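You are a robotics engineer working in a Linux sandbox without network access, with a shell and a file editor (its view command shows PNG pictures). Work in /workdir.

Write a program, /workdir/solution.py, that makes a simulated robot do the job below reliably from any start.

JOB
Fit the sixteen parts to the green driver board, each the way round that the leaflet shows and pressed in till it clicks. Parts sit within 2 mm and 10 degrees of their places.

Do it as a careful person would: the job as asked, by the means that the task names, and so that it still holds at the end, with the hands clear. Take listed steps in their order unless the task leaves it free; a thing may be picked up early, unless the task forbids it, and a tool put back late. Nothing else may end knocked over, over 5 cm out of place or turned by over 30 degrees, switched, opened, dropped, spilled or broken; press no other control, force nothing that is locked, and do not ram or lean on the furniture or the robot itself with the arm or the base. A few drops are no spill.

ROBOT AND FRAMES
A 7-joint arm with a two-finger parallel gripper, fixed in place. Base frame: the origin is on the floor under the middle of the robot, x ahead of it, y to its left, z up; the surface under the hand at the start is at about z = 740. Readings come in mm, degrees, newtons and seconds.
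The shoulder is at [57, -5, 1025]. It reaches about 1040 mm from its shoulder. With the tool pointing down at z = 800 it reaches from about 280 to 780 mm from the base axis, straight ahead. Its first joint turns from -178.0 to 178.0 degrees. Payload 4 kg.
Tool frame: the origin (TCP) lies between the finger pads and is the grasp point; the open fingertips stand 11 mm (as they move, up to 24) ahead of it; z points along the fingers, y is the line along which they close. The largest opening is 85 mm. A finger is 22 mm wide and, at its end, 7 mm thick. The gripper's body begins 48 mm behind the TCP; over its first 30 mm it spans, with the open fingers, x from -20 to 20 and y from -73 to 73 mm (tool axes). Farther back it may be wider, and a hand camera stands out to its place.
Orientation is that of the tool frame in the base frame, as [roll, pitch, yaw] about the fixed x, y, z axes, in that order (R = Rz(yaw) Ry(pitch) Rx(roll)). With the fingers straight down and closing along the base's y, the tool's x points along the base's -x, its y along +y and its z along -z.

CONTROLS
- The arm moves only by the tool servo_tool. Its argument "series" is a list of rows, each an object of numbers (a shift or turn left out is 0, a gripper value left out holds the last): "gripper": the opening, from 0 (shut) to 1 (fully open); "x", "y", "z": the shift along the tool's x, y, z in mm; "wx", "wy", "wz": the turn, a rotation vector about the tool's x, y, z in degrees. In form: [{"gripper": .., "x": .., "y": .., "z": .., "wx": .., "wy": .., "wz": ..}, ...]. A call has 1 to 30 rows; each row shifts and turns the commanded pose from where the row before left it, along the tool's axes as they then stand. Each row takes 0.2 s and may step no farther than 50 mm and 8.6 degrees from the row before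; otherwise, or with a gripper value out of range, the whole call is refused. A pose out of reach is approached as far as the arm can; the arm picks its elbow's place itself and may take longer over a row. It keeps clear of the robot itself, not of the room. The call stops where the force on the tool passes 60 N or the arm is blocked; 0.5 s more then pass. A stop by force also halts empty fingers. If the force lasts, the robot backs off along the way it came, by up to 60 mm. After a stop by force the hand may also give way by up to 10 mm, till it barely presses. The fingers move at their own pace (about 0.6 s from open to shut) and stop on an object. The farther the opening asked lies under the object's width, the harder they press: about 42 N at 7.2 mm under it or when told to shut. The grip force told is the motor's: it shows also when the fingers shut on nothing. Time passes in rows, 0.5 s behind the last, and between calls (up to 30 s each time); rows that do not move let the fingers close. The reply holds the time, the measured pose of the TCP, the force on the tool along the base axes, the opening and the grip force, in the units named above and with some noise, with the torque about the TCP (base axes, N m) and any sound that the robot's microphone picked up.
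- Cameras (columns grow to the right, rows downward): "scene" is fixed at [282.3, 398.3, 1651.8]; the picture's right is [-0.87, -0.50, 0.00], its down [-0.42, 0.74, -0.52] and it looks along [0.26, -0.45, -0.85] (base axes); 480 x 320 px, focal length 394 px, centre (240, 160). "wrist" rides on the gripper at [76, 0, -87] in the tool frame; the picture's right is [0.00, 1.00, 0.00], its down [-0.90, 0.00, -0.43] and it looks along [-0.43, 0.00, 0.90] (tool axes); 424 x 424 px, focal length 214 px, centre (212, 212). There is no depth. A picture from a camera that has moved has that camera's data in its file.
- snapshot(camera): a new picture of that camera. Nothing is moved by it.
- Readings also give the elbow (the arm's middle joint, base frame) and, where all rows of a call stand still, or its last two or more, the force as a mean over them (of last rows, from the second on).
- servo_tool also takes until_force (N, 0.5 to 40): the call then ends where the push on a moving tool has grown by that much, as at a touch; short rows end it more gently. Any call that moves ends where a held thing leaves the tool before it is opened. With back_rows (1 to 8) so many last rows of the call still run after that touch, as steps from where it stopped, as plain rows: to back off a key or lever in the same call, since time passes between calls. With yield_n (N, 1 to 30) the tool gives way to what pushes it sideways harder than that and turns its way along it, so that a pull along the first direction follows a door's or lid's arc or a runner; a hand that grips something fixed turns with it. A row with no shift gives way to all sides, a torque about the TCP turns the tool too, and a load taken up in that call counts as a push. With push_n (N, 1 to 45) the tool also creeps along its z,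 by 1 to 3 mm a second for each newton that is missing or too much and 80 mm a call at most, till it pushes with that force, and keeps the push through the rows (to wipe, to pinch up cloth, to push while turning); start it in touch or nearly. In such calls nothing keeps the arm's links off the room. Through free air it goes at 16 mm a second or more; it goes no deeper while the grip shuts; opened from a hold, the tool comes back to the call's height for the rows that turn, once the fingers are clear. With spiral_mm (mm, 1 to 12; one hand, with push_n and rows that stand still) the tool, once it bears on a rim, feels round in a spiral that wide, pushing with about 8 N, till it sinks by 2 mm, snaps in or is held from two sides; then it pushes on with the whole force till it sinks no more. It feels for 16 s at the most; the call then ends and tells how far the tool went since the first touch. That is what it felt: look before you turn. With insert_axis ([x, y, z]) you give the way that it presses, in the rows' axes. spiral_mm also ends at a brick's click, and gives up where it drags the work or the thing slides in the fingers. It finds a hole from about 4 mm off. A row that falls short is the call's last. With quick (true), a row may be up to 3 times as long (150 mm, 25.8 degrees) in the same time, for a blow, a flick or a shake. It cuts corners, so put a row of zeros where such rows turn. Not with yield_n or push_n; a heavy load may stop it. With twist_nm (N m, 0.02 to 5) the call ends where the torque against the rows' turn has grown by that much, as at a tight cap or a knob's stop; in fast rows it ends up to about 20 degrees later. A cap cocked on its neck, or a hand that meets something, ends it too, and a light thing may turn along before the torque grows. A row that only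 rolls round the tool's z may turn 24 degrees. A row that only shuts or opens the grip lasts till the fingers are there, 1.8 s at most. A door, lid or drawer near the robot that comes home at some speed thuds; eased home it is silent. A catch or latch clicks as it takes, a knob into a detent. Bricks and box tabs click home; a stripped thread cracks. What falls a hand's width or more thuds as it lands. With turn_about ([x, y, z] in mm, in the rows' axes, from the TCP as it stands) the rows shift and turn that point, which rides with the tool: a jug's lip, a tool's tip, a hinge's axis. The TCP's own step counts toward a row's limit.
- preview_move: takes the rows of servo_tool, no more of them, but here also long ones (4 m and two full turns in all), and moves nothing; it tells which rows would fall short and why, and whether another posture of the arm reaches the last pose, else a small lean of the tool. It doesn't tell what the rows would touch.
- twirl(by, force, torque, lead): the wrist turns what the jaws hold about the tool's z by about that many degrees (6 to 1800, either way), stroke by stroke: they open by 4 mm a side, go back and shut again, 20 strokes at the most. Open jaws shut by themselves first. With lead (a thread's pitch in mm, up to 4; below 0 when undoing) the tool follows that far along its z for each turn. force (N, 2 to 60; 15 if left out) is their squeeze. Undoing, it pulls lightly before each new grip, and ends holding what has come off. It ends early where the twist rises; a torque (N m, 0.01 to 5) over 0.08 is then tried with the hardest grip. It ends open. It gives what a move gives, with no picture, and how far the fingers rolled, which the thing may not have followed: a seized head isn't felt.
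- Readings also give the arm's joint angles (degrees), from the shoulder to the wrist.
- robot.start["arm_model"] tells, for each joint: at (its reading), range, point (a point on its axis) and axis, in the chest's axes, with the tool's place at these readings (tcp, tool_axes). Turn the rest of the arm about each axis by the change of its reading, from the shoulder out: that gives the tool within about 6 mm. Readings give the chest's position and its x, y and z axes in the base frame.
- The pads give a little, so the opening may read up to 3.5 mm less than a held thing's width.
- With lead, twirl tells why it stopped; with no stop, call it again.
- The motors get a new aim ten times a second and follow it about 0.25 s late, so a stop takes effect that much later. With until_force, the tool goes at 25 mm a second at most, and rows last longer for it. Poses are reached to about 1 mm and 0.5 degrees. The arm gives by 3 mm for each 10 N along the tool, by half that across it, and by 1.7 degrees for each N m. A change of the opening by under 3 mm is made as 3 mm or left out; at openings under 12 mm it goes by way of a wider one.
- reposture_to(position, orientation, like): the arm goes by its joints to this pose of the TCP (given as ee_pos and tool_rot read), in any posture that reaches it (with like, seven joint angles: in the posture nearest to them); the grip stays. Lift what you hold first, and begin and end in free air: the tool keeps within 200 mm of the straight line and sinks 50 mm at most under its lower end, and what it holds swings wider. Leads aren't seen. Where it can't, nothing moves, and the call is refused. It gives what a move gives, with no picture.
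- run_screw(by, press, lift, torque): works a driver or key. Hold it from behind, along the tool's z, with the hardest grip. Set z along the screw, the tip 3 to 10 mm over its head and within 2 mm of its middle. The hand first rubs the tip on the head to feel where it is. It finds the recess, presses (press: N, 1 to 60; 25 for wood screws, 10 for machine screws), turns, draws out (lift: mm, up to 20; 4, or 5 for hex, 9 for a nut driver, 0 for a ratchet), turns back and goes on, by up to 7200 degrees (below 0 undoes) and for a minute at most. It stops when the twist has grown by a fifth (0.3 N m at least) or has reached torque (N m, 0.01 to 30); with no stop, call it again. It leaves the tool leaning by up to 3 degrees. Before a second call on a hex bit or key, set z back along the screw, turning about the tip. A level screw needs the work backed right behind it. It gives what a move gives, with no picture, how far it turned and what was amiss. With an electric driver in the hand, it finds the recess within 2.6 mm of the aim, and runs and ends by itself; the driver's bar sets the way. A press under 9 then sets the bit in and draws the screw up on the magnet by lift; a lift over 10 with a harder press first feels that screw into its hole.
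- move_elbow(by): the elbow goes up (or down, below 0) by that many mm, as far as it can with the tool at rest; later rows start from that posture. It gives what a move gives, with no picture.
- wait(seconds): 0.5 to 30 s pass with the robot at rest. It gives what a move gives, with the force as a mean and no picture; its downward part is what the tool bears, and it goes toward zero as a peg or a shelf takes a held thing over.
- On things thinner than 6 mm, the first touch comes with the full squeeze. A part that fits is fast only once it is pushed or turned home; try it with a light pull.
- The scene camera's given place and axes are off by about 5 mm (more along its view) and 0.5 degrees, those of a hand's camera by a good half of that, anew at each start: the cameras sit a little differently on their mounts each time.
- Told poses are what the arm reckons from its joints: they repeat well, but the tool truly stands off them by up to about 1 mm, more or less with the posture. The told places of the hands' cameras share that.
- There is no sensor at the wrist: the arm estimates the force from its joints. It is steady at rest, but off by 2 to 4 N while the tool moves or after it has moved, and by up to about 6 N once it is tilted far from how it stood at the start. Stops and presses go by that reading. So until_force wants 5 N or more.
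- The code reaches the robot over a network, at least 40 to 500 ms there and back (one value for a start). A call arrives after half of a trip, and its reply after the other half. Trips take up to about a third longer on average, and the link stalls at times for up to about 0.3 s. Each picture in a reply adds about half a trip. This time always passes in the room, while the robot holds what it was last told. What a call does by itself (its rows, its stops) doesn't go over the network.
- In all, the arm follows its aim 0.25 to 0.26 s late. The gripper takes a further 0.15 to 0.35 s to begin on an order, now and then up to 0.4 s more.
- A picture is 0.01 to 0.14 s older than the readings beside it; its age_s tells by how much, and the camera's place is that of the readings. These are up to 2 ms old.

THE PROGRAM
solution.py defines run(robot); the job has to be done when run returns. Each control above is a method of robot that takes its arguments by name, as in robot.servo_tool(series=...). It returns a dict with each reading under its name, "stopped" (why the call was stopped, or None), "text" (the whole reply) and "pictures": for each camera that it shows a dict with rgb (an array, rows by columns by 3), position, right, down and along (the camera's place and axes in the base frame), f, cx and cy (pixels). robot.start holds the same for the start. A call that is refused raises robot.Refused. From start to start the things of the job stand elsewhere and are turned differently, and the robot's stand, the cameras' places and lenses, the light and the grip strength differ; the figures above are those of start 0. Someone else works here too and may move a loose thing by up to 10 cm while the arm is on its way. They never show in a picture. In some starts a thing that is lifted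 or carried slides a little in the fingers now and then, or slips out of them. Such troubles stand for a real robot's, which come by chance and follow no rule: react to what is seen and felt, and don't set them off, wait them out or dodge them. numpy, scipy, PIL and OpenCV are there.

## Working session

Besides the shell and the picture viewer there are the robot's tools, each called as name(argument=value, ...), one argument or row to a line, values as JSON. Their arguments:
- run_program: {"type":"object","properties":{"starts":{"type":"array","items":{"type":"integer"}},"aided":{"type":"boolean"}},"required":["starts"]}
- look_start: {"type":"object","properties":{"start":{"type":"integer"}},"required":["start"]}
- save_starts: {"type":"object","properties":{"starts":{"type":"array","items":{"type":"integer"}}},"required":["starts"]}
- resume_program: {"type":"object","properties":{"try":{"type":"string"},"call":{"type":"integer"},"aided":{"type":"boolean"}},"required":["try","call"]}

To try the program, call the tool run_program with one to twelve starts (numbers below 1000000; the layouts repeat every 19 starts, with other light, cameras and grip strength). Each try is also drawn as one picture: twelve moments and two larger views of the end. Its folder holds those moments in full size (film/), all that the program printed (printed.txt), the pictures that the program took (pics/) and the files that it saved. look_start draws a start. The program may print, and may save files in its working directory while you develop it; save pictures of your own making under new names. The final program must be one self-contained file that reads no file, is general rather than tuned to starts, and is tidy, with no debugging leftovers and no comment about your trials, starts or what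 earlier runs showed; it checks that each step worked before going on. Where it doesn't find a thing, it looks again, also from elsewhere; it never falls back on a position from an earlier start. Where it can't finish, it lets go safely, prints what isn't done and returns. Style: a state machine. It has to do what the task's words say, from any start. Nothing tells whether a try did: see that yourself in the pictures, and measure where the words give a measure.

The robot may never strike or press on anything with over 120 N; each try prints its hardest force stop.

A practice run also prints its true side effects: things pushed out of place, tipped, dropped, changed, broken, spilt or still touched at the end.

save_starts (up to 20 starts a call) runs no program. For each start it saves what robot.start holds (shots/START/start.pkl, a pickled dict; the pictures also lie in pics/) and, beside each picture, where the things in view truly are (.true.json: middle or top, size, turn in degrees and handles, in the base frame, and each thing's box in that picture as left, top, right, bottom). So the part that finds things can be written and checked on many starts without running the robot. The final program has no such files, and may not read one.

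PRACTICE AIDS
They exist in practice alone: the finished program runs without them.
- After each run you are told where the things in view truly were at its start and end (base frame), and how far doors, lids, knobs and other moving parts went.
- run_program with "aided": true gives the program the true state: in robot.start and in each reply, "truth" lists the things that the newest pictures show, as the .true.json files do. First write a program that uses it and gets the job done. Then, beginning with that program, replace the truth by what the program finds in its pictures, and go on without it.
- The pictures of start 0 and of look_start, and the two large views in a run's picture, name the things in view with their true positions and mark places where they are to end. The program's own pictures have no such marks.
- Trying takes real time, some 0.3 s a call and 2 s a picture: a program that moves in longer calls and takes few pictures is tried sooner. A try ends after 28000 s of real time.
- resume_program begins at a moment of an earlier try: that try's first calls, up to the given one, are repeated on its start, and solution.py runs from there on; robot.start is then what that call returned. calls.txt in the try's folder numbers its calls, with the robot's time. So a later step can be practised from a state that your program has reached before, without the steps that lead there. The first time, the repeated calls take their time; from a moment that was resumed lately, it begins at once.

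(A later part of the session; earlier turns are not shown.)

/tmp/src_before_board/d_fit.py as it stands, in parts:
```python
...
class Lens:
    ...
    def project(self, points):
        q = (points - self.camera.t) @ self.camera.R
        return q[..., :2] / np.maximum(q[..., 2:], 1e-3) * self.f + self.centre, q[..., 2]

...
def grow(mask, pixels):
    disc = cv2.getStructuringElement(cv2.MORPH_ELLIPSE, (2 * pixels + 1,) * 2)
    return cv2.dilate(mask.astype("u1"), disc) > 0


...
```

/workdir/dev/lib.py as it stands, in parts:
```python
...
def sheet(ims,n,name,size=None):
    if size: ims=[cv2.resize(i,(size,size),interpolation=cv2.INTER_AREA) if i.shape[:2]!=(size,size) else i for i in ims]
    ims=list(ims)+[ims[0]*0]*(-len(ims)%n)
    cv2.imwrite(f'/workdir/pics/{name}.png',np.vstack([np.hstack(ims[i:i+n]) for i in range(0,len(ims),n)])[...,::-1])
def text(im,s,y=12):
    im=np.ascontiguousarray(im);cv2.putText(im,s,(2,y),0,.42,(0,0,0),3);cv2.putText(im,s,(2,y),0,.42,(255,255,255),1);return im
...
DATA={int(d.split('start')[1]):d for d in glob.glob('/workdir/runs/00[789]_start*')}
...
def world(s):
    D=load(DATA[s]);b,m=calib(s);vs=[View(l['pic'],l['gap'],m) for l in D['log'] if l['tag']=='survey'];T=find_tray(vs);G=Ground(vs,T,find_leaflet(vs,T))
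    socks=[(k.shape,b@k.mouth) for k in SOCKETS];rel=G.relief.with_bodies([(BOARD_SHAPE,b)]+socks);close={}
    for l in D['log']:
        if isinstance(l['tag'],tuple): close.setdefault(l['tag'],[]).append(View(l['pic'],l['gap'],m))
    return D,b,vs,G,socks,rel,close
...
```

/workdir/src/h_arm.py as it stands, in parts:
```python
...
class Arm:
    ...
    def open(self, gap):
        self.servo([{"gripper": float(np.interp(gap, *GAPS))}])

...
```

```bash
cd /workdir && cat src/g_parts.py
```

```text
# --------------------------------------------------------------------------- finding the parts

TONE_LOW, TONE_STEP, TONE_BINS = np.float32([2.6, -1.4, -1.8]), np.float32([0.1, 0.05, 0.05]), (32, 64, 64)
RANDOM = np.random.default_rng(0)

# The regions that a view falls into, and the colours that each can have.
ON_TABLE, IN_ROOM, ON_TRAY, ON_FOAM, ON_BASE, ON_PCB, ON_LABEL = range(7)
PCB, MAT, WOOD, CLOTH = (64, 124, 82), (98, 98, 98), (200, 160, 108), (45, 120, 175)
REGION_COLOURS = [[MAT, WOOD], [MAT, WOOD, CLOTH], [(160, 176, 188)], [(230, 168, 172)], [(95, 96, 100), COLOURS["black"]],
                  [PCB, *(COLOURS[name] for name in ("white", "metal", "grey", "black", "gold"))], [(200, 190, 160), (120, 114, 98), (70, 68, 62)]]
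# Clusters of deviations from the board's green in brightness, paleness and hue: its tracks and shadows, and a plug's top and sides.
PCB_CLUSTERS = [(0.52, (0, 0, 0), (0.04, 0.035, 0.013)), (0.13, (0.11, -0.075, 0.01), (0.07, 0.06, 0.015)), (0.27, (-0.08, 0, 0), (0.12, 0.085, 0.024))]
PLUG_CLUSTERS = [(0.6, (0.25, -0.07, -0.095), (0.22, 0.11, 0.035)), (0.3, (-0.42, -0.23, -0.135), (0.3, 0.14, 0.04))]


def tone_bins(tone):
    cell = np.clip(((tone - TONE_LOW) / TONE_STEP).astype("i4"), 0, np.subtract(TONE_BINS, 1))
    return (cell[..., 0] * TONE_BINS[1] + cell[..., 1]) * TONE_BINS[2] + cell[..., 2]


def tone_counts(bins, sigma):
    counts = np.bincount(bins.ravel(), minlength=math.prod(TONE_BINS)).astype("f4")
    return ndimage.gaussian_filter(counts.reshape(TONE_BINS), sigma, truncate=3).ravel()


@functools.cache
def tone_spread(colour, count=60000):
    """How often a colour shows in each tone: under shade, glare, colour cast and blur with its neighbours."""
    rng = np.random.default_rng(0)
    lit = colour * np.exp(rng.normal(-0.03, 0.3, (count, 1)) + rng.normal(0, 0.045, (count, 3)))
    glare = rng.uniform(0, 1, (count, 1)) * rng.choice([20, 130, 220], (count, 1), p=[0.67, 0.25, 0.08])
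    rgb = (lit ** 2.2 + glare ** 2.2) ** (1 / 2.2)
    share = rng.uniform(0, 0.4, (count, 1)) * (rng.random((count, 1)) < 0.25)
    rgb += share * (rng.uniform(20, 200, (count, 1)) * np.exp(rng.normal(0, 0.15, (count, 3))) - rgb)
    return tone_counts(tone_bins(tones(np.clip(rgb + rng.normal(0, 2, (count, 3)), 0, 255))), (0.8, 1.2, 1.2)) / count


def plain_areas(view, pixels):
    """The pixels of smooth areas that are larger than any part."""
    tone = blur(tones(view.rgb), 1)
    slope = sum(cv2.Sobel(tone, cv2.CV_32F, dx, dy, ksize=1, scale=0.5) ** 2 for dx, dy in ((1, 0), (0, 1))).sum(2)
    smooth = slope < max(0.03 ** 2, 5 * np.median(slope))
    _, labels = cv2.connectedComponents(cv2.erode(smooth.astype("u1"), np.ones((3, 3), "u1")), connectivity=4)
    depth = (view.camera.t[2] - TRAY) / np.maximum(-view.rays(pixels)[..., 2], 0.3)
    areas = np.bincount(labels.ravel(), ((depth / view.f) ** 2).ravel())
    return grow((labels > 0) & (areas > 1800)[labels], 1)


def surroundings(tone, region, plain):
    """For each pixel: the tone of the nearest plain ground, how far that can be trusted, and how much brighter than usual it shows."""
    core = ~grow(~plain, 3) & np.isin(region, (ON_TABLE, ON_TRAY, ON_FOAM))
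    if not core.any():
        return tone, 0, 0
    distance, nearest = ndimage.distance_transform_edt(~core, return_indices=True)
    local = (blur(tone * core[..., None], 4) / (blur(core.astype("f4"), 4)[..., None] + 1e-6))[tuple(nearest)]
    trust = np.clip(2 - distance / 30, 0, 1).astype("f4") * (region == region[tuple(nearest)])
    wooden = (region == ON_TABLE) & (local[..., 1] - local[..., 2] > 0.36)
    usual = np.where(wooden, tones(WOOD)[0], tones([colours[0] for colours in REGION_COLOURS])[region, 0])
    return local, trust, trust * np.clip(local[..., 0] - usual, -0.5, 0.7)


def board_tone(view, bare):
    """For each pixel, the tone that the board's green has around it, from the pixels where it is expected to be bare."""
    size = int(35 * view.f / max(view.camera.t[2] - BOARD_TOP, 70)) | 1
    bare = (bare & is_green(tones(blur(view.rgb, 0.8)) - (0, 0.08, 0.06)))[..., None].astype("f4")
    sums = np.dstack([view.rgb * bare, bare])
    sums = cv2.blur(sums, (size, size)) + 0.01 * cv2.blur(sums, (3 * size, 3 * size)) + np.float32([*PCB, 1]) * 1e-4
    return tones(cv2.medianBlur(np.where(bare, view.rgb, sums[..., :3] / sums[..., 3:]).clip(0, 255).astype("u1"), size))


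def density(deviation, clusters):
    """How often, for each bin of tones, these deviations from the board's green occur in a mixture of clusters."""
    deviation = deviation - np.float32(0.42 * Z) * deviation[..., 1:2]
    return sum(share * TONE_STEP.prod() / (15.75 * math.prod(spread)) * np.exp(-(((deviation - np.float32(mean)) / np.float32(spread)) ** 2).sum(-1) / 2)
               for share, mean, spread in clusters)


class Evidence:
    """For each pixel of a view and each material, the log odds that it shows that material rather than what should be there.

    The odds are kept as levels of one byte.
    """

    ZERO, SCALE = 128, 50

    def __init__(self, view, ground, board, bodies):
        self.view, whole = view, (0, 0, *view.size)
        tone = tones(view.rgb)
        bins = tone_bins(tone)
        pixels = np.dstack(np.meshgrid(*(np.arange(n) + 0.5 for n in view.size)))
        region = np.where(ground.is_open(view.on_level(pixels, TABLE + 5)) & (view.rays(pixels)[..., 2] < 0), ON_TABLE, IN_ROOM)
        for shape, pose, numbers in ((TRAY_SHAPE, ground.tray, (ON_TRAY, ON_FOAM)), (LABEL_SHAPE, ground.tray, (ON_LABEL, ON_LABEL)),
                                     (BOARD_SHAPE, board, (ON_BASE, ON_PCB))):
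            label = shape.draw(view, pose, whole)[0]
            region = np.where(label < 0, region, np.where(label < FACES, *numbers))
        known, nearest = np.full(bins.shape, -1), np.full(bins.shape, np.inf, "f4")
        for shape, pose in bodies:
            if window := shape.window(view, pose, 1):
                crop = np.s_[window[1]:window[3], window[0]:window[2]]
                label, depth = shape.draw(view, pose, window)
                known[crop] = np.where(depth < nearest[crop], shape.material[label], known[crop])
                nearest[crop] = np.minimum(nearest[crop], depth)
        self.blind, self.hidden_from = grow(np.isfinite(view.fingers), 2), (nearest + 2).astype("f2")
        plain, on_board = plain_areas(view, pixels) & ~self.blind, np.isin(region, (ON_BASE, ON_PCB))
        pcb = board_tone(view, (region == ON_PCB) & ~grow(known >= 0, 2) & ~self.blind)

        expected = 0
        for number, colours in enumerate(REGION_COLOURS):
            spread = np.mean([tone_spread(colour) for colour in colours], 0)
            chosen = bins[(region == number) & ~self.blind & (known < 0) & (plain | (number in (IN_ROOM, ON_BASE)))]
            if len(chosen) > 200 and number != ON_PCB:
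                spread = 0.1 * spread + 0.9 * (tone_counts(chosen, (1.2, 0.8, 0.8)) + 1500 * spread) / (len(chosen) + 1500)
            spread = 0.15 * spread[bins] + density(tone - pcb, PCB_CLUSTERS) if number == ON_PCB else spread[bins]
            expected = expected + blur((region == number).astype("f4"), 2) * spread
        local, trust, gain = surroundings(tone, region, plain)
        deviation = (tone - local) / np.float32([0.11, 0.05, 0.05])
        expected = expected + 0.7 * trust * (0.058 * np.exp(-(deviation ** 2).sum(2) / 2) - expected)

        light, green = pcb[..., 0] - tones(PCB)[0], MATERIALS.index("green")
        lit, shaded = (tone_bins(tone - np.multiply.outer(by, X.astype("f4"))) for by in (np.where(on_board, light + 0.45, gain), on_board * (light - 0.2)))
        likely = np.array([0.6 * tone_spread(colour)[lit] + 0.4 * tone_spread(colour)[shaded] for colour in COLOURS.values()])
        likely[green, on_board] = 0.3 * likely[green, on_board] + 0.7 * density((tone - pcb)[on_board], PLUG_CLUSTERS)
        for number in np.unique(known[known >= 0]):
            expected = np.maximum(expected, likely[number] * grow(known == number, 1))
        anything = likely.mean(0) + 1e-9
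        odds = np.log((0.87 * likely + (0.03 * anything + 0.1 * expected)) / (0.9 * expected + 0.1 * anything))

        # A colour that the board's sockets and base share with a part does not speak against that part.
        likely[green] = 0
        odds[:, on_board] = np.maximum(odds[:, on_board], np.minimum(np.log(likely[:, on_board] / 5e-5 + 0.01), 0))
        odds = np.minimum(odds, np.where(plain & ~on_board, np.float32(0), np.float32(2.3)))
        odds[:, self.blind] = 0
        odds[:, [0, -1]] = odds[:, :, [0, -1]] = 0
        self.levels, self.softened = (odds * self.SCALE + (self.ZERO + 0.5)).astype("u1"), {}

    def soft(self, sigma):
        if sigma not in self.softened:
            self.softened[sigma] = np.array([blur(levels, sigma) for levels in self.levels])
        return self.softened[sigma]

    @classmethod
    def odds(cls, levels):
        return (levels - np.float32(cls.ZERO)) / cls.SCALE


def sphere(count):
    z, bearing = 1 - (2 * np.arange(count) + 1) / count, np.arange(count) * math.pi * (3 - math.sqrt(5))
    return np.c_[np.sqrt(1 - z * z) * np.cos(bearing), np.sqrt(1 - z * z) * np.sin(bearing), z]


SIGHT_LINES = sphere(200)


@functools.cache
def skin(kind, count=360):
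    """For each line of sight: points on the part's visible surface, their materials and the area that they cover."""
    shape, points, materials, areas = SHAPES[kind], [], [], []
    for line in SIGHT_LINES:
        lens = Lens(Pose(swing(Z, -line), shape.middle + 300 * line), 300 * 28 / shape.radius, (56, 56))
        label, depth = shape.draw(lens, Pose(), (0, 0, 56, 56))
        rows, columns = np.nonzero(label >= 0)
        chosen = (np.arange(count) * 0.618034 % 1 * len(rows)).astype(int)
        areas.append(len(rows) * (shape.radius / 28) ** 2)
        rows, columns = rows[chosen], columns[chosen]
        points.append(lens.camera.t + lens.rays(np.c_[columns, rows] + 0.5) * depth[rows, columns, None] - shape.middle)
        materials.append(shape.material[label[rows, columns]])
    return np.array(points, "f4").transpose(0, 2, 1), np.array(materials, "i4"), np.array(areas)


def support(kind, evidences, axes, middles, sigma, count):
    """The log odds, times mm^2 and as a mean over the views, for the part with these axes and middles."""
    points, materials, areas = skin(kind)
    totals = []
    for evidence in evidences:
        view = evidence.view
        line = (np.einsum("nij,ni->nj", axes, view.camera.t - middles) @ SIGHT_LINES.T).argmax(1)
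        q = (view.camera.R.T @ axes).astype("f4") @ points[line, :, :count] + ((middles - view.camera.t) @ view.camera.R).astype("f4")[..., None]
        scale = np.float32(view.f) / np.maximum(q[:, 2], 1)
        u, v = (np.clip((q[:, i] * scale + np.float32(view.centre[i])).astype("i4"), 0, view.size[i] - 1) for i in (0, 1))
        pixels = v * view.size[0] + u
        levels = evidence.soft(sigma).take(materials[line, :count] * evidence.blind.size + pixels)
        levels[q[:, 2] > evidence.hidden_from.take(pixels)] = evidence.ZERO
        totals.append(evidence.odds(levels.mean(1)) * areas[line])
    return np.average(np.sort(totals, 0), 0, [0.4] + [1] * (len(totals) - 1))


@functools.cache
def rests(kind):
    """The directions, in the part's frame, that can point down while it rests on a level ground."""
    shape, downs = SHAPES[kind], []
    for plane in sorted(shape.hull.equations, key=lambda e: -(e[:3] @ shape.middle + e[3])):
        foot = shape.middle - (plane[:3] @ shape.middle + plane[3]) * plane[:3]
        if (shape.hull.equations @ np.append(foot, 1)).max() < 0.6 and all(angle_between(plane[:3], d) > 30 for d in downs):
            downs.append(plane[:3])
    return np.array(downs)


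CUBE_TURNS = Rotation.create_group("O").as_matrix()


def strain(kind, axes, middles, relief):
    """The share of their support that poses lose by floating, sinking in or not resting on a face."""
    if relief is None:
        return np.zeros(len(axes))
    shape = SHAPES[kind]
    tips = (shape.tips - shape.middle) @ axes.transpose(0, 2, 1) + middles[:, None]
    floor = relief.under(tips)
    level = np.ptp(floor, axis=1) < 1
    gap = np.abs((tips[..., 2] - floor).min(1))
    lean = np.degrees(np.arccos(np.minimum(-axes[:, 2] @ rests(kind).T, 1).max(1)))
    if kind == "capacitor":
        lean = np.minimum(lean, np.degrees(np.arcsin(np.minimum(np.abs(axes[:, 2, 2]), 1))))
    cores = middles + axes @ (weight_middle(kind) - shape.middle)
    buried = np.clip(relief.under(cores) - cores[:, 2], 0, 6)
    return np.where(level, 0.02, 0.008) * np.clip(gap - 0.7, 0, 5) + np.where(level, 0.008, 0.001) * np.clip(lean - 1, 0, 15) + 0.25 * buried


def climb(kind, evidences, relief, axes, middles, stages):
    """Random hill climbing on many poses at once. Gives the distinct ones, the best first, with their scores."""
    for parents, shift, angle, sigma, count in stages:
        axes, middles = axes[:parents], middles[:parents]
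        for _ in range(2):
            children = 5 + 150 // len(axes)
            noise = RANDOM.normal(size=(len(axes), children, 6)) * (np.arange(children) > 0)[:, None]
            noise[:, ::2, 2:5] *= 0.2
            tried_axes = Rotation.from_rotvec(noise[..., 3:].reshape(-1, 3) * angle, degrees=True).as_matrix() @ np.repeat(axes, children, 0)
            tried_middles = (middles[:, None] + noise[..., :3] * shift).reshape(-1, 3)
            scores = support(kind, evidences, tried_axes, tried_middles, sigma, count)
            scores -= np.maximum(scores, skin(kind)[2].mean()) * strain(kind, tried_axes, tried_middles, relief)
            best = scores.reshape(-1, children).argmax(1) + children * np.arange(len(axes))
            best = best[np.argsort(-scores[best])]
            axes, middles, scores = tried_axes[best], tried_middles[best], scores[best]
        likeness = np.max([np.einsum("aij,bij->ab", axes, axes @ twin) for twin in twins(kind)], 0)
        alike = np.triu(likeness > 1 + 2 * math.cos(math.radians(14)), 1).any(0)
        axes, middles, scores = axes[~alike], middles[~alike], scores[~alike]
    return axes, middles, scores


def settled(kind, axes, middles, relief):
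    """The middles at which parts with these axes touch the relief."""
    tips = (SHAPES[kind].tips - SHAPES[kind].middle) @ axes.transpose(0, 2, 1) + middles[:, None]
    return middles - np.clip(relief.clearance(tips), -30, 30)[:, None] * Z


def search(kind, evidences, place, relief):
    """Likely axes and middles of this kind of part near a place, the best first, with their scores."""
    axes = np.array([turn(yaw * Z) @ swing(down, -Z) for down in rests(kind) for yaw in range(0, 360, 24)])
    middles = settled(kind, axes, np.tile(place, (len(axes), 1)), relief)
    return climb(kind, evidences, relief, axes, middles, ((200, 4, 6, 2.5, 40), (50, 3, 9, 2.5, 55), (24, 2, 8, 1.2, 89), (12, 1.2, 5, 1.2, 89)))


def locate(kind, evidences, earlier, relief, others):
    """Searches around a part's earlier pose, tries the best poses every way round and fits them. Gives sightings, the best first."""
    shape, views = SHAPES[kind], [evidence.view for evidence in evidences]
    axes, middles, _ = search(kind, evidences, earlier @ shape.middle, relief)
    axes, middles = np.vstack([axes, earlier.R[None]]), np.vstack([middles, earlier @ shape.middle])
    turns = [turn(roll * Z) @ flip for roll in range(0, 360, 30) for flip in (np.eye(3), turn(180 * X))] if kind == "capacitor" else CUBE_TURNS
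    turned, core = (axes[:2, None] @ turns).reshape(-1, 3, 3), weight_middle(kind)
    places = np.repeat(middles[:2] + axes[:2] @ (core - shape.middle), len(turns), 0) - turned @ (core - shape.middle)
    axes, middles = np.vstack([axes, turned]), np.vstack([middles, (places + settled(kind, turned, places, relief)) / 2])
    axes, middles, scores = climb(kind, evidences, relief, axes, middles, ((99, 1.2, 4, 1.2, 89), (28, 0.8, 4, 0.6, 144), (20, 0.4, 2, 0.6, 144)))
    area = skin(kind)[2].mean()
    poses = [Pose(R, t - R @ shape.middle) for R, t, score in zip(axes, middles, scores) if score >= scores[0] - 0.2 * max(scores[0], area)]

    def fitted(poses, softs, known=()):
        sightings = sorted([*known, *(Sighting(kind, *refine(kind, views, pose, others, softs), evidences, relief) for pose in poses)], key=lambda s: -s.rating)
        return [s for i, s in enumerate(sightings) if not any(s.matches(other) for other in sightings[:i])]

    faint = scores[0] < 0.5 * area
    sightings = fitted([earlier, *poses[:20 if faint else 9]], (2.6, 2, 1.6, 1.1, 0.8)[0 if faint else 2:])
    for _ in range(2):
        best = sightings[0]
        flips = [best.pose @ Pose(turn(180 * axis), core) @ Pose(t=-core) for axis in (X, Y, Z)]
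        sightings = fitted(flips, (1.6, 1.1, 0.8), sightings)
        if sightings[0].matches(best):
            break
    return fitted([s.pose for s in sightings[:3]], (1.4, 1.0, 0.8, 0.7, 0.7))


class Sighting:
    """A part as the pictures show it: its pose, how well that is known and how well it fits."""

    def __init__(self, kind, pose, information, misfit, evidences, relief):
        self.kind, self.pose, self.information, self.misfit = kind, pose, information, misfit
        self.shape, self.middle, self.views = SHAPES[kind], pose @ SHAPES[kind].middle, [e.view for e in evidences]
        self.support = float(support(kind, evidences, pose.R[None], self.middle[None], 0.6, 360)[0])
        self.scale = max(self.support, skin(kind)[2].mean())
        self.rating = self.support + self.scale * (math.log(0.2 / (misfit + 0.03)) / 4 - strain(kind, pose.R[None], self.middle[None], relief)[0] / 2)

    def stands_out(self):
        """The share of the part's pixels whose colours are rare in its surroundings."""
        shares = [0.0]
        for view in self.views:
            if window := self.shape.window(view, self.pose, 9):
                crop = np.s_[window[1]:window[3], window[0]:window[2]]
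                body, clear = self.shape.draw(view, self.pose, window)[0] >= 0, np.isinf(view.fingers[crop])
                tone = tones(blur(view.rgb[crop], 0.7)) / np.float32([0.14, 0.07, 0.07])
                inner, outer = (tone[mask & clear][::3] for mask in (body, grow(body, 8) & ~grow(body, 3)))
                if min(len(inner), len(outer)) > 10:
                    shares.append(((spatial.distance.cdist(inner, outer) < 1).mean(1) < 0.04).mean())
        return sum(shares) / max(len(shares) - 1, 1)

    def is_real(self):
        misfit, strength = 1 if self.information is None else self.misfit, self.support / skin(self.kind)[2].mean()
        needed = [rarity for most, least, rarity in ((0.25, -0.3, 0.8), (0.3, 0.03, 0.28), (math.inf, 0.1, 0.42)) if misfit < most and strength > least]
        return bool(needed) and self.stands_out() > min(needed)

    def overlaps(self, other):
        return any((a.shape.hull.equations @ np.append(a.pose.inv() @ b.middle, 1)).max() < 2 for a, b in ((self, other), (other, self)))

    def matches(self, other, angle=14):
        return min(self.pose.angle_to(other.pose @ Pose(twin)) for twin in twins(self.kind)) < angle


def refine(kind, views, pose, others=(), softs=(1.6, 1.2, 0.9, 0.7, 0.7), prior=None, wary=False):
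    """Fits the part's faces to the views. Gives the pose, its information matrix and the misfit.

    prior is a pose and its information matrix, for twists about that pose's origin.
    """
    for soft in softs:
        matrix, vector, misfits = np.diag([0.3] * 3 + [60.0] * 3), np.zeros(6), []
        if prior:
            matrix = matrix + prior[1]
            vector += prior[1] @ twist_to(pose, prior[0])
        for view in views:
            if patch := patch_of(view, SHAPES[kind], pose, others, soft, stiffness=1 + 3 * soft ** 2):
                a, b = patch.equations(wary)
                matrix, vector = matrix + a, vector + b
                misfits.append(patch.misfit)
        pose = pose.nudged(np.linalg.solve(matrix, vector))
    return pose, matrix, float(np.mean(misfits or [9]))


def lead(sightings):
    """By what share the best sighting beats the next one that lies another way round."""
    best = sightings[0]
    return min([(best.rating - s.rating) / best.scale for s in sightings if not s.matches(best, 25)], default=1)


def in_hand(kind, view, hold, others, jarred):
    """How a part that was gripped at hold sits between the pads now. It may have slid down, or have been jarred by a push."""
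    tool, pose = view.tool, view.tool @ hold
    shift, angle = (0.6, 4) if jarred else (0.3, 1.2)
    spread = np.linalg.inv(information(tool @ Pose(t=(0, 0, pad_tip(view.gap) - 4)), pose.t, (shift, 0.3, shift), (1, angle, 1)))
    sliding = np.r_[1.2 * (Z - tool.R[2, 1] * tool.R[:, 1]), 0, 0, 0]
    rolling = lever(pose @ SHAPES[kind].middle, pose.t) @ np.r_[0, 0, 0, pose.R[:, 2]] * 0.15 * (kind == "capacitor")
    prior = (pose, np.linalg.inv(spread + np.outer(sliding, sliding) + np.outer(rolling, rolling)))
    return tool.inv() @ refine(kind, [view], pose, others, (1.6, 1.2, 0.9, 0.7, 0.7, 0.7), prior, wary=True)[0]


@functools.cache
def main_materials(kind):
    shares = np.bincount(skin(kind)[1].ravel()) / skin(kind)[1].size
    return np.nonzero(shares > 0.1)[0]


def showing(evidences, place, count):
    """The nearest views that show this place."""
    found = []
    for evidence in evidences:
        uv, depth = evidence.view.project(place)
        if depth > 40 and ((uv > 8) & (uv + 8 < evidence.view.size)).all() and not evidence.blind[int(uv[1]), int(uv[0])]:
            found.append((np.linalg.norm(place - evidence.view.camera.t), evidence))
    return [evidence for _, evidence in sorted(found, key=lambda f: f[0])[:count]]


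def spot_parts(evidences, wanted, ground, relief, is_new):
    """Rough sightings of the wanted kinds of part (a count for each) that are not yet explained in the views."""
    field = np.dstack([FIELD, relief.under(FIELD) + 6])
    projections = [evidence.view.project(field) for evidence in evidences]
    weights = [sample((~e.blind).astype("f4"), uv) * (depth > 40) * (200 / np.maximum(depth, 150)) ** 3 for e, (uv, depth) in zip(evidences, projections)]
    options = []
    for kind, count in wanted.items():
        odds = sum(weight * sample(blur(e.odds(e.levels[main_materials(kind)].max(0)), 2.5), uv) for e, (uv, _), weight in zip(evidences, projections, weights))
        odds = np.where(ground.open & (sum(weights) > 0.05), odds / (sum(weights) + 0.05), -9).astype("f4")
        peaks = np.argwhere((odds == cv2.dilate(odds, np.ones((7, 7), "u1"))) & (odds > -0.7))
        for cell in sorted(map(tuple, peaks), key=lambda cell: -odds[cell])[:count + 5]:
            if near := showing(evidences, field[cell], 3):
                axes, middles, _ = search(kind, near, field[cell], relief)
                options.append(Sighting(kind, Pose(axes[0], middles[0] - axes[0] @ SHAPES[kind].middle), None, 0.17, near, relief))
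    found = []
    for option in sorted(options, key=lambda s: -s.support):
        room = sum(s.kind == option.kind for s in found) < wanted[option.kind]
        if room and is_new(option) and not any(map(option.overlaps, found)) and option.is_real():
            found.append(option)
    return found
```

```bash
cd /workdir && cat src/i_grasp.py
```

```text
# --------------------------------------------------------------------------- choosing grasps

ENTRY = 4.0
REGRASP = 6.0
WIDE, NARROW = 5.0, 2.5

# The closing axis, the box between the two faces that the pads can bear on, and a cost.
FUSE_GRIPS = [(0, Solid("", 9.4, 2, (6.1, 19)), 0), (1, Solid("", 9.4, 2.2, (8, 19)), 1)]
GRIPS = {
    "controller": [(1, Solid("", 18.6, 9, (6, 10.1)), 0), (0, Solid("", (-23.8, 21.7), 4, (8.4, 12.5)), 3)],
    "chip": [(1, Solid("", 16.7, 8.2, (0, 6.8)), 0), (0, Solid("", 17.8, 6.9, (6, 10.2)), 1.5)],
    "capacitor": [(1, Solid("", 0.5, 7.8, (6, 29.6)), 0)],
    "power module": [(1, Solid("", 18.6, 10.15, (6, 10.3)), 0), (0, Solid("", 21.15, 10, (8.5, 10.3)), 3)],
    "driver": [(0, Solid("", 7.55, 9.9, (6, 10.2)), 0), (1, Solid("", 7.5, 10.05, (6, 10.2)), 0.6)],
    "plug": [(0, Solid("", 7.8, (-7.35, 5.3), (6.1, 19.7)), 0), (1, Solid("", 7.8, (-7.35, 5.3), (6.1, 19.7)), 0.2),
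             (2, Solid("", 6.8, 3.8, (0, 20)), 0.5)],
    "relay": [(1, Solid("", 14.2, 6.25, (6.2, 31.7)), 0), (0, Solid("", 14.2, 6.25, (6.2, 31.7)), 0.5), (2, Solid("", 11, 4, (0, 31.7)), 2)],
    "yellow fuse": FUSE_GRIPS,
    "red fuse": FUSE_GRIPS,
}
MODULE_TOPS = {"controller": (0, 0, 11.2), "chip": (0, 0, 10.3), "power module": (0, 0, 17), "driver": (0, 2.5, 20.6)}


@functools.cache
def stands(kind):
    """The poses in which a part stays when it is set down on the plane z = 0, each with a cost for being shaky."""
    shape, middle, found = SHAPES[kind], weight_middle(kind), []
    if kind == "capacitor":
        downs = [(turn(roll * Z) @ X, 20) for roll in range(0, 360, 15)] + [(Z, 20)]
    else:
        downs = []
        for down in shape.hull.equations[:, :3]:
            heights = (shape.tips - middle) @ down
            feet = ((shape.tips - middle) @ swing(down, -Z).T)[heights > heights.max() - 0.25, :2]
            margin = -spatial.ConvexHull(feet, qhull_options="QJ").equations[:, 2].max()
            downs.append((down, math.degrees(math.atan2(margin, heights.max()))))
    for down, steadiness in sorted(downs, key=lambda d: -d[1]):
        if steadiness > 3 and all(angle_between(down, -pose.R[2]) > 12 for pose, _ in found):
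            axes = swing(down, -Z)
            found.append((Pose(axes, [*-(axes @ middle)[:2], -(shape.tips @ axes[2]).min()]), 2 * max(12 / steadiness - 1, 0)))
    return found


class Grasps:
    """Many ways to hold one kind of part: tool axes and origins in the part's frame, widths and costs."""

    def __init__(self, kind):
        groups = []
        for (axis, faces, cost), roll in itertools.product(GRIPS[kind], range(0, 180, 15) if kind == "capacitor" else [0]):
            size, centre, rolled = faces.hi - faces.lo, (faces.hi + faces.lo) / 2, turn(roll * Z)
            spots = np.stack(np.meshgrid(*(np.linspace(-s / 2, s / 2, 1 if i == axis else 2 + int(s / 1.5)) * (i != axis) for i, s in enumerate(size))), -1).reshape(-1, 3)
            pitch = 0.8 if np.delete(size, axis).min() < 7 and kind != "capacitor" else 2.2
            across, back = (grid.ravel() for grid in np.meshgrid(np.arange(-15, 16, 1.5 if "fuse" in kind else 3), np.arange(-8, 14, pitch)))
            for angle, side in itertools.product(np.arange(0, 360, 7.5), (0, 180)):
                axes = np.roll(np.eye(3), 1 - axis, 1) @ turn(angle * Y) @ turn(side * Z)
                inset = np.minimum(11 - np.abs(spots @ axes[:, 0] + across[:, None]), back[:, None] - spots @ axes[:, 2])
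                bearing = np.clip(inset - 0.5, 1e-6, 1)
                bearing /= bearing.sum(1, keepdims=True)
                contact, depth = bearing @ spots, inset.max(1)
                spread = np.sqrt(np.maximum(bearing @ (spots ** 2).sum(1) - (contact ** 2).sum(1), 0))
                costs = cost + 3 / (spread + 1) + 12 / (spread + 1) ** 2 + 4 / np.clip(depth, 1, 8) + 0.12 * np.linalg.norm(np.delete(contact + centre, axis, 1)[:, :-1], axis=1)
                costs += 0.04 * np.linalg.norm(contact + centre - weight_middle(kind), axis=1)
                origins = centre - np.outer(across, axes[:, 0]) - np.outer(pad_tip(size[axis]) - back, axes[:, 2])
                good = (depth > 2.2) & (costs < costs.min() + 4)
                groups.append((np.tile(rolled @ axes, (good.sum(), 1, 1)), origins[good] @ rolled.T, np.full(good.sum(), size[axis].round(1)),
                               costs[good], np.full(good.sum(), len(groups))))
        self.axes, self.origins, self.widths, self.costs, self.families = (np.concatenate(column) for column in zip(*groups))
        self.on_level = np.array([self.handling(pose, None, WIDE) for pose, _ in stands(kind)], "f4")

    def handling(self, pose, obstacles, slack, chosen=slice(None), **options):
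        return handling(pose.R @ self.axes[chosen], pose @ self.origins[chosen], self.widths[chosen], obstacles, slack, **options)


grasps_of = functools.cache(Grasps)


def handling(axes, origins, widths, obstacles, slack, thorough=True, lift=40):
    """The costs of tool poses at which the fingers open or shut; inf where the hand has no room or cannot reach.

    Without obstacles the ground is the plane z = 0, anywhere within reach.
    """
    tilt, slope = np.degrees(np.arccos(np.clip(-axes[:, 2, 2], -1, 1))), np.degrees(np.arcsin(np.minimum(np.abs(axes[:, 2, 1]), 1)))
    costs = np.where((tilt < 63) & (slope < 46), (tilt / 36) ** 2 + (slope / 24) ** 2, np.inf)
    if obstacles:
        live = np.isfinite(costs)
        costs[live] += 0.5 * np.maximum(*(awkwardness(axes[live], origins[live] + height * Z) for height in (0, lift)))
    passes = (True, False) if obstacles and thorough else (True,)
    for width, sparse in itertools.product(np.unique(widths), passes):
        live = np.nonzero(np.isfinite(costs) & (widths == width))[0]
        fingers, rest = hand_points(width, slack, sparse)
        if obstacles:
            gap, room, elbow_room = (obstacles.room(relief, points, axes[live], origins[live]) for relief, points in (
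                (obstacles.fine, fingers), (obstacles.coarse, rest), (obstacles.coarse, hand_points(width, slack, True)[0])))
        else:
            gap, room = ((axes[live, 2] @ points.T).min(1) + origins[live, 2] for points in (fingers, rest))
            elbow_room = gap
        costs[live[(gap < -0.8) | (room < 5)]] = np.inf
        if sparse == passes[-1]:
            costs[live] += 0.35 * np.maximum(2.2 - gap, 0) ** 2 + (np.maximum(16 - room, 0) / 8) ** 2 + 0.25 * np.clip(-elbow_room, 0, 3)
    return costs


def entry_pose(socket, twin):
    """The pose on the board down to which the fingers need room to bring a part."""
    return Pose(twin, socket.mouth.t - ENTRY * Z)


class Plan:
    """What each grasp still costs until the part is in the socket, setting it down to change the grasp where that helps."""

    def __init__(self, socket, board, obstacles):
        self.socket, self.kind, self.board, self.grasps = socket, socket.kind, board, grasps_of(socket.kind)
        grasps, shaky = self.grasps, np.array([cost for _, cost in stands(self.kind)])
        self.after = finish = np.min([grasps.handling(board @ entry_pose(socket, twin), obstacles, 0, lift=30) for twin in twins(self.kind)], 0)
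        for _ in range(3):
            self.from_stand = REGRASP + shaky + (grasps.on_level + (grasps.costs + self.after)).min(1)
            self.after = np.minimum(finish, (grasps.on_level + self.from_stand[:, None]).min(0))

    def first_grasp(self, pose, obstacles, doubt):
        """The best grasp on a part at this pose, as (cost, tool pose in the part's frame, width, slack), or None."""
        grasps, options = self.grasps, []
        prospect = grasps.costs + self.after + doubt * RANDOM.random(grasps.families.max() + 1)[grasps.families]
        for slack, extra in ((WIDE, 0), (NARROW, 1.5)):
            costs = prospect + extra + grasps.handling(pose, obstacles, slack, thorough=False)
            for chosen in np.array_split(np.argsort(costs)[:np.isfinite(costs).sum()], 12):
                if len(chosen) and (not options or costs[chosen[0]] < min(option[0] for option in options)):
                    exact = prospect[chosen] + extra + grasps.handling(pose, obstacles, slack, chosen)
                    best = chosen[exact.argmin()]
                    options.append((exact.min(), Pose(grasps.axes[best], grasps.origins[best]), grasps.widths[best], slack))
        return min((option for option in options if np.isfinite(option[0])), key=lambda option: option[0], default=None)

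    def entries(self, hold, width, obstacles, turns):
        """The costs with which a part that sits at hold in the tool goes into the socket, for each of these turns of it."""
        tools = [self.board @ entry_pose(self.socket, twin) @ hold.inv() for twin in turns]
        return handling(np.array([t.R for t in tools]), np.array([t.t + 1.5 * Z for t in tools]), np.full(len(tools), width), obstacles, 0, lift=25)

    def staging(self, hold, width, spots, obstacles, doubt):
        """The cost and the pose at which to set down a held part for a better grasp."""
        grasps, tool, options = self.grasps, hold.inv(), [(math.inf, None)]
        poses = [pose for pose, _ in stands(self.kind)]
        costs = self.from_stand + doubt * RANDOM.random(len(poses)) + handling(
            np.array([p.R @ tool.R for p in poses]), np.array([p @ tool.t + 1.5 * Z for p in poses]), np.full(len(poses), width), None, WIDE)
        for stand in np.argsort(costs)[:min(3, np.isfinite(costs).sum())]:
            places = [Pose(turn(yaw * Z), spot) @ poses[stand] for spot in spots for yaw in range(0, 360, 15)]
            axes, origins = np.array([p.R for p in places]), np.array([p.t for p in places])
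            total = handling(axes @ tool.R, origins + axes @ tool.t + 1.5 * Z, np.full(len(places), width), obstacles, WIDE)
            prospect = grasps.on_level[stand] + grasps.costs + self.after
            order = np.argsort(prospect)[:np.isfinite(prospect).sum()]
            nexts = order[np.sort(np.unique(grasps.families[order], return_index=True)[1])[:10]]
            regrips = [handling(axes @ grasps.axes[g], origins + axes @ grasps.origins[g], np.full(len(places), grasps.widths[g]), obstacles, WIDE)
                       for g in nexts]
            total += (np.transpose(regrips) + grasps.costs[nexts] + self.after[nexts]).min(1)
            total += REGRASP + stands(self.kind)[stand][1] + np.repeat(np.linspace(0, 0.6, len(spots)), 24) + doubt * RANDOM.random(len(places))
            options.append((total.min(), places[total.argmin()]))
        return min(options, key=lambda option: option[0])


def rough_grasp(part, obstacles, doubt):
    """A level squeeze across the part as it lies, good enough to move it: (cost, tool pose in its frame, width, slack) or None."""
    points, middle = part.pose @ lattice(part.shape.solids, 2.5), part.pose @ weight_middle(part.kind)
    extents = np.array([np.ptp(points @ pointing_down(yaw)[:, 1]) for yaw in range(180)])
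    askew, options = extents / ndimage.minimum_filter1d(extents, 91, mode="wrap") - 1, []
    for yaw in extents.argmin() + np.arange(0, 360, 10):
        if askew[yaw % 180] > 0.25 + 0.03 * doubt:
            continue
        closing, extent = pointing_down(yaw)[:, 1], extents[yaw % 180]
        width, centre = 2.0 * math.ceil(extent / 2), (points @ closing).min() + extent / 2
        axes = np.repeat([pointing_down(yaw) @ turn(lean * Y) for lean in range(-50, 51, 10)], 9, 0)
        tips = middle + (centre - middle @ closing) * closing + axes[:, :, 0] * np.tile(np.arange(-12, 13, 3), 11)[:, None]
        origins = tips + axes[:, :, 2] * (5 - pad_tip(width))
        origins[:, 2] += np.maximum(0.4 - obstacles.room(obstacles.fine, hand_points(width, NARROW)[0], axes, origins), 0)
        local = (points - origins[:, None]) @ axes
        inset = np.minimum(11 - np.abs(local[..., 0]), pad_tip(width) - local[..., 2])
        depth = np.minimum(*(np.where(side * local[..., 1] > width / 4, inset, -9).max(1) for side in (1, -1)))
        share = np.clip(inset, 0, 1).mean(1)
        costs = np.where(depth > 1.8, 8 / np.clip(depth, 1, 8) + 3 * (1 - share) + 14 * askew[yaw % 180] + width / 15, np.inf)
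        live = np.isfinite(costs)
        costs[live] += handling(axes[live], origins[live], np.full(live.sum(), width), obstacles, NARROW)
        best = costs.argmin()
        options.append((costs[best] + doubt * RANDOM.random(), part.pose.inv() @ Pose(axes[best], origins[best]), width, NARROW))
    return min((option for option in options if np.isfinite(option[0])), key=lambda option: option[0], default=None)


def free_spots(ground, obstacles, near, doubtful, count=8):
    """Level places with room around them, in easy reach and away from doubtful places, the best first."""
    heights = obstacles.exact.under(FIELD).astype("f4")
    disc = cv2.getStructuringElement(cv2.MORPH_ELLIPSE, (17, 17))
    around = cv2.dilate(heights, cv2.getStructuringElement(cv2.MORPH_ELLIPSE, (45, 45))) - heights
    level = (cv2.dilate(heights, disc) - cv2.erode(heights, disc) < 1) & (heights < FOAM + 1) & ~grow(~ground.open, 18)
    costs = np.abs(np.linalg.norm(FIELD - SHOULDER[:2], axis=2) - 490) / 50 + np.linalg.norm(FIELD - near[:2], axis=2) / 250 + np.minimum(around, 35) / 20
    costs += (heights < TRAY - 1) + 2 * sum(np.linalg.norm(FIELD - place[:2], axis=2) < 50 for place in doubtful)
    costs, spots = np.where(level, costs, np.inf), []
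    while len(spots) < count and np.isfinite(costs.min()):
        cell = np.unravel_index(costs.argmin(), costs.shape)
        spots.append(np.array([*FIELD[cell], heights[cell]]))
        costs[np.linalg.norm(FIELD - FIELD[cell], axis=2) < 60] = np.inf
    return spots


def setting_down(tool, points, spots, width, obstacles):
    """A tool pose, turned only about the vertical, that sets a held part with these points down on one of the spots."""
    lowest = (np.vstack([points, hand_points(width, WIDE, True)[0]]) @ tool.R[2]).min()
    axes = np.array([turn(yaw * Z) @ tool.R for _ in spots for yaw in range(0, 360, 15)])
    origins = np.repeat(spots, 24, 0) - (axes @ points.mean(0)) * (1, 1, 0) - lowest * Z
    costs = handling(axes, origins + Z, np.full(len(axes), width), obstacles, WIDE) + np.repeat(np.linspace(0, 1, len(spots)), 24)
    best = (costs - np.einsum("nij,ij->n", axes, tool.R) / 4).argmin()
    return Pose(axes[best], origins[best])


def poking(point, obstacles, near, gap=0, stroke=0 * Z):
    """The cost and the pose, near these axes, with which the shut fingertips or one open one bear on a point and go along a stroke."""
    leans = [0 * Z] + [leaning(angle, bearing_of(point) + side) for angle in (10, 20, 30, 42) for side in (0, 45, -45, 90, -90)]
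    axes = np.array([pointing_down(yaw_and_lean(near)[0] + yaw, lean) for lean in leans for yaw in range(0, 360, 15)])
    middle, half = ((0, gap / 2 + 3.5), (11, 3.5)) if gap else (0, (11, 7))
    lowest = np.c_[middle + np.clip(axes[:, 2, :2] * -10, -1, 1) * half, np.full(len(axes), pad_tip(gap))]
    origins = point - np.einsum("nij,nj->ni", axes, lowest)
    costs = gap / 50 + 12 * (1 + axes[:, 2, 2]) - np.einsum("nij,ij->n", axes, near) / 4
    shares = np.linspace(0, 1, 1 + math.ceil(np.linalg.norm(stroke) / 10))
    for share in shares:
        live = np.isfinite(costs)
        costs[live] += handling(axes[live], origins[live] + share * stroke, np.full(live.sum(), gap), obstacles, 0, lift=25) / len(shares)
    return costs.min(), Pose(axes[costs.argmin()], origins[costs.argmin()])


def dragging(part, board, ground, obstacles, doubt):
    """How a fingertip on a part can slide it to more open ground: (cost, tool pose, opening, level shift) or None."""
    points, middle = part.pose @ lattice(part.shape.solids, 1.5), part.pose @ weight_middle(part.kind)
    top = max(points[np.linalg.norm((points - middle)[:, :2], axis=1) < 4], key=lambda point: point[2])
    core, heading = middle + (points[::7] - middle) * (0.7, 0.7, 1), math.degrees(math.atan2(board.R[1, 0], board.R[0, 0]))
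    ring, strokes = np.array([turn(bearing * Z) @ X * radius for bearing in range(0, 360, 20) for radius in (14, 22, 30)]), []
    for bearing, length in itertools.product(heading + np.arange(0, 360, 15), (18, 32, 50, 72)):
        shift = turn(bearing * Z) @ X * length
        place, path = middle + shift, core + np.linspace(0, 1, length // 3)[1:, None, None] * shift
        if obstacles.exact.clearance(path).min() > -2 and ground.is_open(place + ring * 1.5).all():
            crowding = np.clip(obstacles.exact.under(place + ring) - obstacles.exact.under(path[-1]).min(), 0, 12).mean()
            strokes.append((crowding + max(np.linalg.norm(place[:2]) - 650, 0) / 40 + length / 60 + doubt * RANDOM.random() / 3, shift))
    for cost, shift in sorted(strokes, key=lambda stroke: stroke[0])[:20]:
        options = [(*poking(top, obstacles, pointing_down(heading), gap, shift), gap, shift) for gap in (0, 28, 44, 60, 76)]
        if np.isfinite((best := min(options, key=lambda option: option[0]))[0]):
            return best
    return None


def viewpoint(place, obstacles, start, earlier, distance):
    """A tool pose from which the camera sees a place from a new side, at least this far off and not far from start."""
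    leans = [0 * Z] + [leaning(angle, bearing_of(place)) for angle in (15, 30, 42)]
    turns = np.array([pointing_down(yaw, lean) for lean in leans for yaw in np.arange(0, 360, 30) + RANDOM.uniform(0, 30)] + [start.R])
    lines = np.array([CAMERA_IN_TOOL.R @ unit(np.array([u, v, 1])) for u in (0, -0.45, 0.45) for v in (-0.15, -0.4, -0.62)])
    axes, rays = np.repeat(turns, len(lines), 0), (turns @ lines.T).transpose(0, 2, 1).reshape(-1, 3)
    axes, rays = axes[rays[:, 2] < -0.62], rays[rays[:, 2] < -0.62]
    points = np.vstack(hand_points(OPEN, 0, True))
    lowest = ((points - CAMERA_IN_TOOL.t) @ axes[:, 2].T).min(0)
    lengths = np.maximum((max(BOARD_TOP + 22, place[2] + 25) - lowest - place[2]) / -rays[:, 2], distance)
    axes, rays, lengths = np.tile(axes, (2, 1, 1)), np.tile(rays, (2, 1)), np.r_[lengths, lengths + 25]
    origins = place - rays * lengths[:, None] - axes @ CAMERA_IN_TOOL.t
    costs = lengths / 50 + 0.4 * awkwardness(axes, origins + 15 * Z) + np.linalg.norm(origins - start.t, axis=1) / 400
    costs += np.arccos(np.clip((np.einsum("nij,ij->n", axes, start.R) - 1) / 2, -1, 1)) / 3
    costs += 4 * (obstacles.exact.clearance(place - rays[:, None] * np.arange(20, 110, 3)[:, None]) < 6)
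    for view in earlier:
        costs += 3 * np.exp(-(np.degrees(np.arccos(np.clip(rays @ unit(place - view.camera.t), -1, 1))) / 40) ** 2)
    for best in np.argsort(costs)[:np.isfinite(costs).sum()]:
        pose = Pose(axes[best], origins[best])
        if obstacles.coarse.clearance(pose @ np.vstack(hand_points(OPEN, 0))) > 12:
            return pose
    return None
```

```bash
cd /workdir && head -5 runs/032_start39/calls.txt; grep -c snap runs/032_start39/calls.txt; tail -3 runs/032_start39/calls.txt; cat dev/lib.py; ls runs | tr '\n' ' '; df -h . | tail -1; free -m
```

```text
1 0.1 s preview_move
2 6.4 s servo_tool
3 6.6 s snapshot
4 6.9 s preview_move
5 10.2 s servo_tool
229
983 1735.7 s snapshot
984 1739.6 s servo_tool
985 1740.5 s servo_tool
import glob,os,pickle,json,sys,time
os.environ.setdefault('OPENBLAS_NUM_THREADS','1')
for _f in sorted(glob.glob('/workdir/src/*.py')): exec(compile(open(_f).read(),_f,'exec'))
def overlay(view,shape,pose,half=36,scale=4,col=(255,255,0),rot=False):
    uv,_=view.project(pose@shape.middle);l,t=(uv-half).astype(int)
    pad=cv2.copyMakeBorder(view.rgb,200,200,200,200,0);l=int(np.clip(l,-190,540));t=int(np.clip(t,-190,540))
    im=cv2.resize((255*(pad[t+200:t+200+2*half,l+200:l+200+2*half]/255.)**.8).astype('u1'),None,fx=scale,fy=scale,interpolation=cv2.INTER_CUBIC)
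    class V:pass
    v=Lens(view.camera,view.f*scale,(1,1));v.centre=(view.centre-(l,t))*scale
    lab,_=shape.draw(v,pose,(0,0,im.shape[1],im.shape[0]))
    rnd=np.array([s.form=='round' for s in shape.solids]+[False])[lab//FACES]&(lab%FACES>1);lab=np.where(rnd,lab//FACES*FACES+2,lab)
    pins=np.array([bool(s.pins) for s in shape.solids]+[False])[lab//FACES];lab=np.where(pins,lab//FACES*FACES,lab)
    e=(lab!=np.roll(lab,1,0))|(lab!=np.roll(lab,1,1));im[e]=(im[e]*.5+np.array(col)*.5).astype('u1')
    return im[::-1,::-1] if rot else im
def sheet(ims,n,name,size=None):
    if size: ims=[cv2.resize(i,(size,size),interpolation=cv2.INTER_AREA) if i.shape[:2]!=(size,size) else i for i in ims]
    ims=list(ims)+[ims[0]*0]*(-len(ims)%n)
    cv2.imwrite(f'/workdir/pics/{name}.png',np.vstack([np.hstack(ims[i:i+n]) for i in range(0,len(ims),n)])[...,::-1])
def text(im,s,y=12):
    im=np.ascontiguousarray(im);cv2.putText(im,s,(2,y),0,.42,(0,0,0),3);cv2.putText(im,s,(2,y),0,.42,(255,255,255),1);return im
np.set_printoptions(precision=2,suppress=True,linewidth=170)
def load(d):
    D=pickle.load(open(d+'/log.pkl','rb'))
    for l in D['log']:
        if l['pic']['rgb'].ndim<3: l['pic']['rgb']=cv2.imdecode(l['pic']['rgb'],1)
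    return D
def mosaic(views,z,x0=380,x1=1000,y0=-560,y1=700,s=1.2):
    yy,xx=np.meshgrid(np.arange(y1,y0,-1/s),np.arange(x1,x0,-1/s));W=np.dstack([xx,yy,xx*0+z]);best=xx*0;out=np.zeros((*xx.shape,3),'u1')
    for v in views:
        uv,d=v.project(W);u,w=(uv-.5).astype('f4').transpose(2,0,1)
        ok=cv2.remap((~grow(np.isfinite(v.fingers),6)).astype('u1'),u,w,0)>0;sc=ok/np.linalg.norm(W-v.camera.t,axis=-1)
        m=sc>best;out[m]=cv2.remap(v.rgb,u,w,cv2.INTER_CUBIC)[m];best=np.maximum(best,sc)
    return out
DATA={int(d.split('start')[1]):d for d in glob.glob('/workdir/runs/00[789]_start*')}
KIND={'controller module':'controller','pulse timer chip':'chip','power module':'power module','capacitor':'capacitor','motor driver':'driver','terminal plug':'plug','relay':'relay','red fuse':'red fuse','yellow fuse':'yellow fuse'}
def pmap(f,xs):
    import multiprocessing as mp
    with mp.get_context('fork').Pool(2) as p: return p.map(f,xs,1)
def pk(p): return (p.R,p.t)
def outline(view,bodies,scale=2,im=None,col=(255,255,0)):
    if im is None: im=cv2.resize((255*(view.rgb/255.)**.8).astype('u1'),None,fx=scale,fy=scale,interpolation=cv2.INTER_CUBIC)
    v=Lens(view.camera,view.f*scale,im.shape[1::-1]);v.centre=view.centre*scale
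    for sh,p in bodies:
        w=sh.window(v,p,2)
        if w is None: continue
        m=(sh.draw(v,p,w)[0]>=0).astype('u1');e=m>cv2.erode(m,np.ones((3,3),'u1'));c=im[w[1]:w[3],w[0]:w[2]];c[e]=(c[e]*.4+np.array(col)*.6).astype('u1')
    return im
def calib(s,_c={}):
    if not _c:_c.update(pickle.load(open('/workdir/dev/cal2.pkl','rb')))
    return [Pose(*p) for p in _c[s]]
def world(s):
    D=load(DATA[s]);b,m=calib(s);vs=[View(l['pic'],l['gap'],m) for l in D['log'] if l['tag']=='survey'];T=find_tray(vs);G=Ground(vs,T,find_leaflet(vs,T))
    socks=[(k.shape,b@k.mouth) for k in SOCKETS];rel=G.relief.with_bodies([(BOARD_SHAPE,b)]+socks);close={}
    for l in D['log']:
        if isinstance(l['tag'],tuple): close.setdefault(l['tag'],[]).append(View(l['pic'],l['gap'],m))
    return D,b,vs,G,socks,rel,close
def instances(kind):
    M={}
    for o in pickle.load(open('/workdir/dev/inst.pkl','rb')):
        if o['k']==kind:
            m=M.setdefault(o['s'],calib(o['s'])[1]);yield o,[View({**p,'rgb':cv2.imdecode(p['rgb'],1)},g,m) for p,g in o['views']],Pose(*o['pose'])
class Run:
    "a traced run: views by call number, estimates, truth"
    def __init__(s,d):
        s.d='/workdir/runs/'+d;s.EV,s.S=pickle.load(open(s.d+'/ev.pkl','rb'));s.V={e[1]:e for e in s.EV if e[0]=='view'};s.mounts={}
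        s.F=dict(zip([int(l.split()[0]) for l in open(s.d+'/calls.txt') if l.strip().endswith('snapshot')],sorted(glob.glob(s.d+'/pics/*_wrist.png'),key=lambda f:int(f.split('/')[-1].split('_')[0]))[1:]))
        C=sorted(s.F);F={};off=0;keys=sorted(s.V)
        for i,n in enumerate(keys):
            off=min(range(off,off+4),key=lambda o:sum(k-o not in s.F or k-o+1 in s.F for k in keys[i:i+6])+3*(n-o not in s.F));F[n]=s.F.get(n-off)
        if len(s.V[keys[0]])>5:
            fs=sorted(glob.glob(s.d+'/pics/*_wrist.json'),key=lambda f:int(f.split('/')[-1].split('_')[0]));K=collections.defaultdict(list)
            for f in fs: K[tuple(json.load(open(f))['position'])].append(f)
            F={n:min(K[tuple(s.V[n][5])] or ['/0_x.json'],key=lambda f:abs(int(f.split('/')[-1].split('_')[0])-n*1.03))[:-4]+'png' for n in keys}
        s.F=F
    def view(s,n):
        j=json.load(open(s.F[n][:-3]+'json'));j=j.get('camera',j);j['rgb']=cv2.imread(s.F[n])[...,::-1].copy()
        e=s.V[n];m=s.mounts.setdefault(e[3][1].tobytes(),Pose(*e[3]));v=View(j,e[2],m);v.n=n;return v
    def get(s,tag,n): return [e for e in s.EV if e[0]==tag and (e[1]==n or isinstance(e[1],list) and e[1][-1]==n)]
    def truth(s,n,name): return [t for t in s.V[n][4] or [] if KIND.get(t['name'],t['name'])==name]
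    def state(s,n): return s.S[max(k for k in s.S if k!='ground' and k<=n)]
    def ground(s,n):
        st=s.state(n);g=Ground.__new__(Ground);g.tray,g.leaflet=Pose(*st['tray']),Pose(*st['leaflet']);g.open=s.S['ground'][0];g.relief=Relief(s.S['ground'][1].astype('f4'));return g,Pose(*st['board']),st
def oddsim(e,mat):
    o=e.odds(e.levels[MATERIALS.index(mat)]);return np.dstack([np.clip(-o*110,0,255),np.clip(o*110,0,255),0*o]).astype('u1')
002_start1 003_start0 004_start0 005_start0 006_start0 007_start22 007_start24 008_start19 008_start20 008_start21 008_start23 008_start25 008_start26 008_start27 008_start28 008_start29 009_start30 009_start31 009_start32 009_start33 009_start34 009_start35 009_start36 009_start37 010_start0 011_start0 012_start0 012_start1 012_start7 013_start0 013_start7 014_start0 014_start1 014_start3 015_start0 015_start1 015_start3 016_start1 017_start1 018_start1 019_start0 019_start1 020_start3 021_start1 021_start10 021_start3 021_start7 021_start8 021_start9 022_start1 023_start1 024_start1 025_start1 026_start11 026_start3 026_start8 026_start9 027_start0 027_start1 027_start2 027_start9 028_start12 028_start14 028_start15 028_start17 028_start3 028_start5 029_start4 029_start7 030_start10 030_start6 030_start7 031_start10 031_start11 031_start13 031_start16 031_start4 031_start6 031_start7 031_start8 032_start18 032_start38 032_start39 032_start40 032_start41 032_start43 032_start50 032_start52 /dev/vda        252G  6.4G   75G   8% /
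               total        used        free      shared  buff/cache   available
Mem:            3984         370        3514          13         355        3613
Swap:              0           0           0
```

```bash
cd /workdir && cat > dev/lf.py <<'E'
exec(open('dev/lib.py').read())
ims=[]
for s in sorted(DATA):
    D,b,vs,G,socks,rel,close=world(s)
    L=G.leaflet
    yy,zz=np.meshgrid(np.arange(216,-216,-1.),np.arange(300,0,-1.));W=L@np.dstack([0*yy,yy,zz]);best=yy*0;out=np.zeros((*yy.shape,3),'u1')
    for v in vs+[v for c in close.values() for v in c]:
        uv,d=v.project(W);u,w=(uv-.5).astype('f4').transpose(2,0,1)
        ok=(cv2.remap((~grow(np.isfinite(v.fingers),6)).astype('u1'),u,w,0)>0)&(d>20);r=W-v.camera.t;n=np.linalg.norm(r,axis=-1)
        sc=ok*np.abs(r@L.R[:,0])/n**2
        m=sc>best*1.25;out[m]=cv2.remap(v.rgb,u,w,cv2.INTER_CUBIC)[m];best=np.where(m,sc,best)
    ims.append(text(out[170:],str(s%19)))
sheet(ims,4,'lf')
E
timeout 550 python3 dev/lf.py
```

```text
(no output)
```

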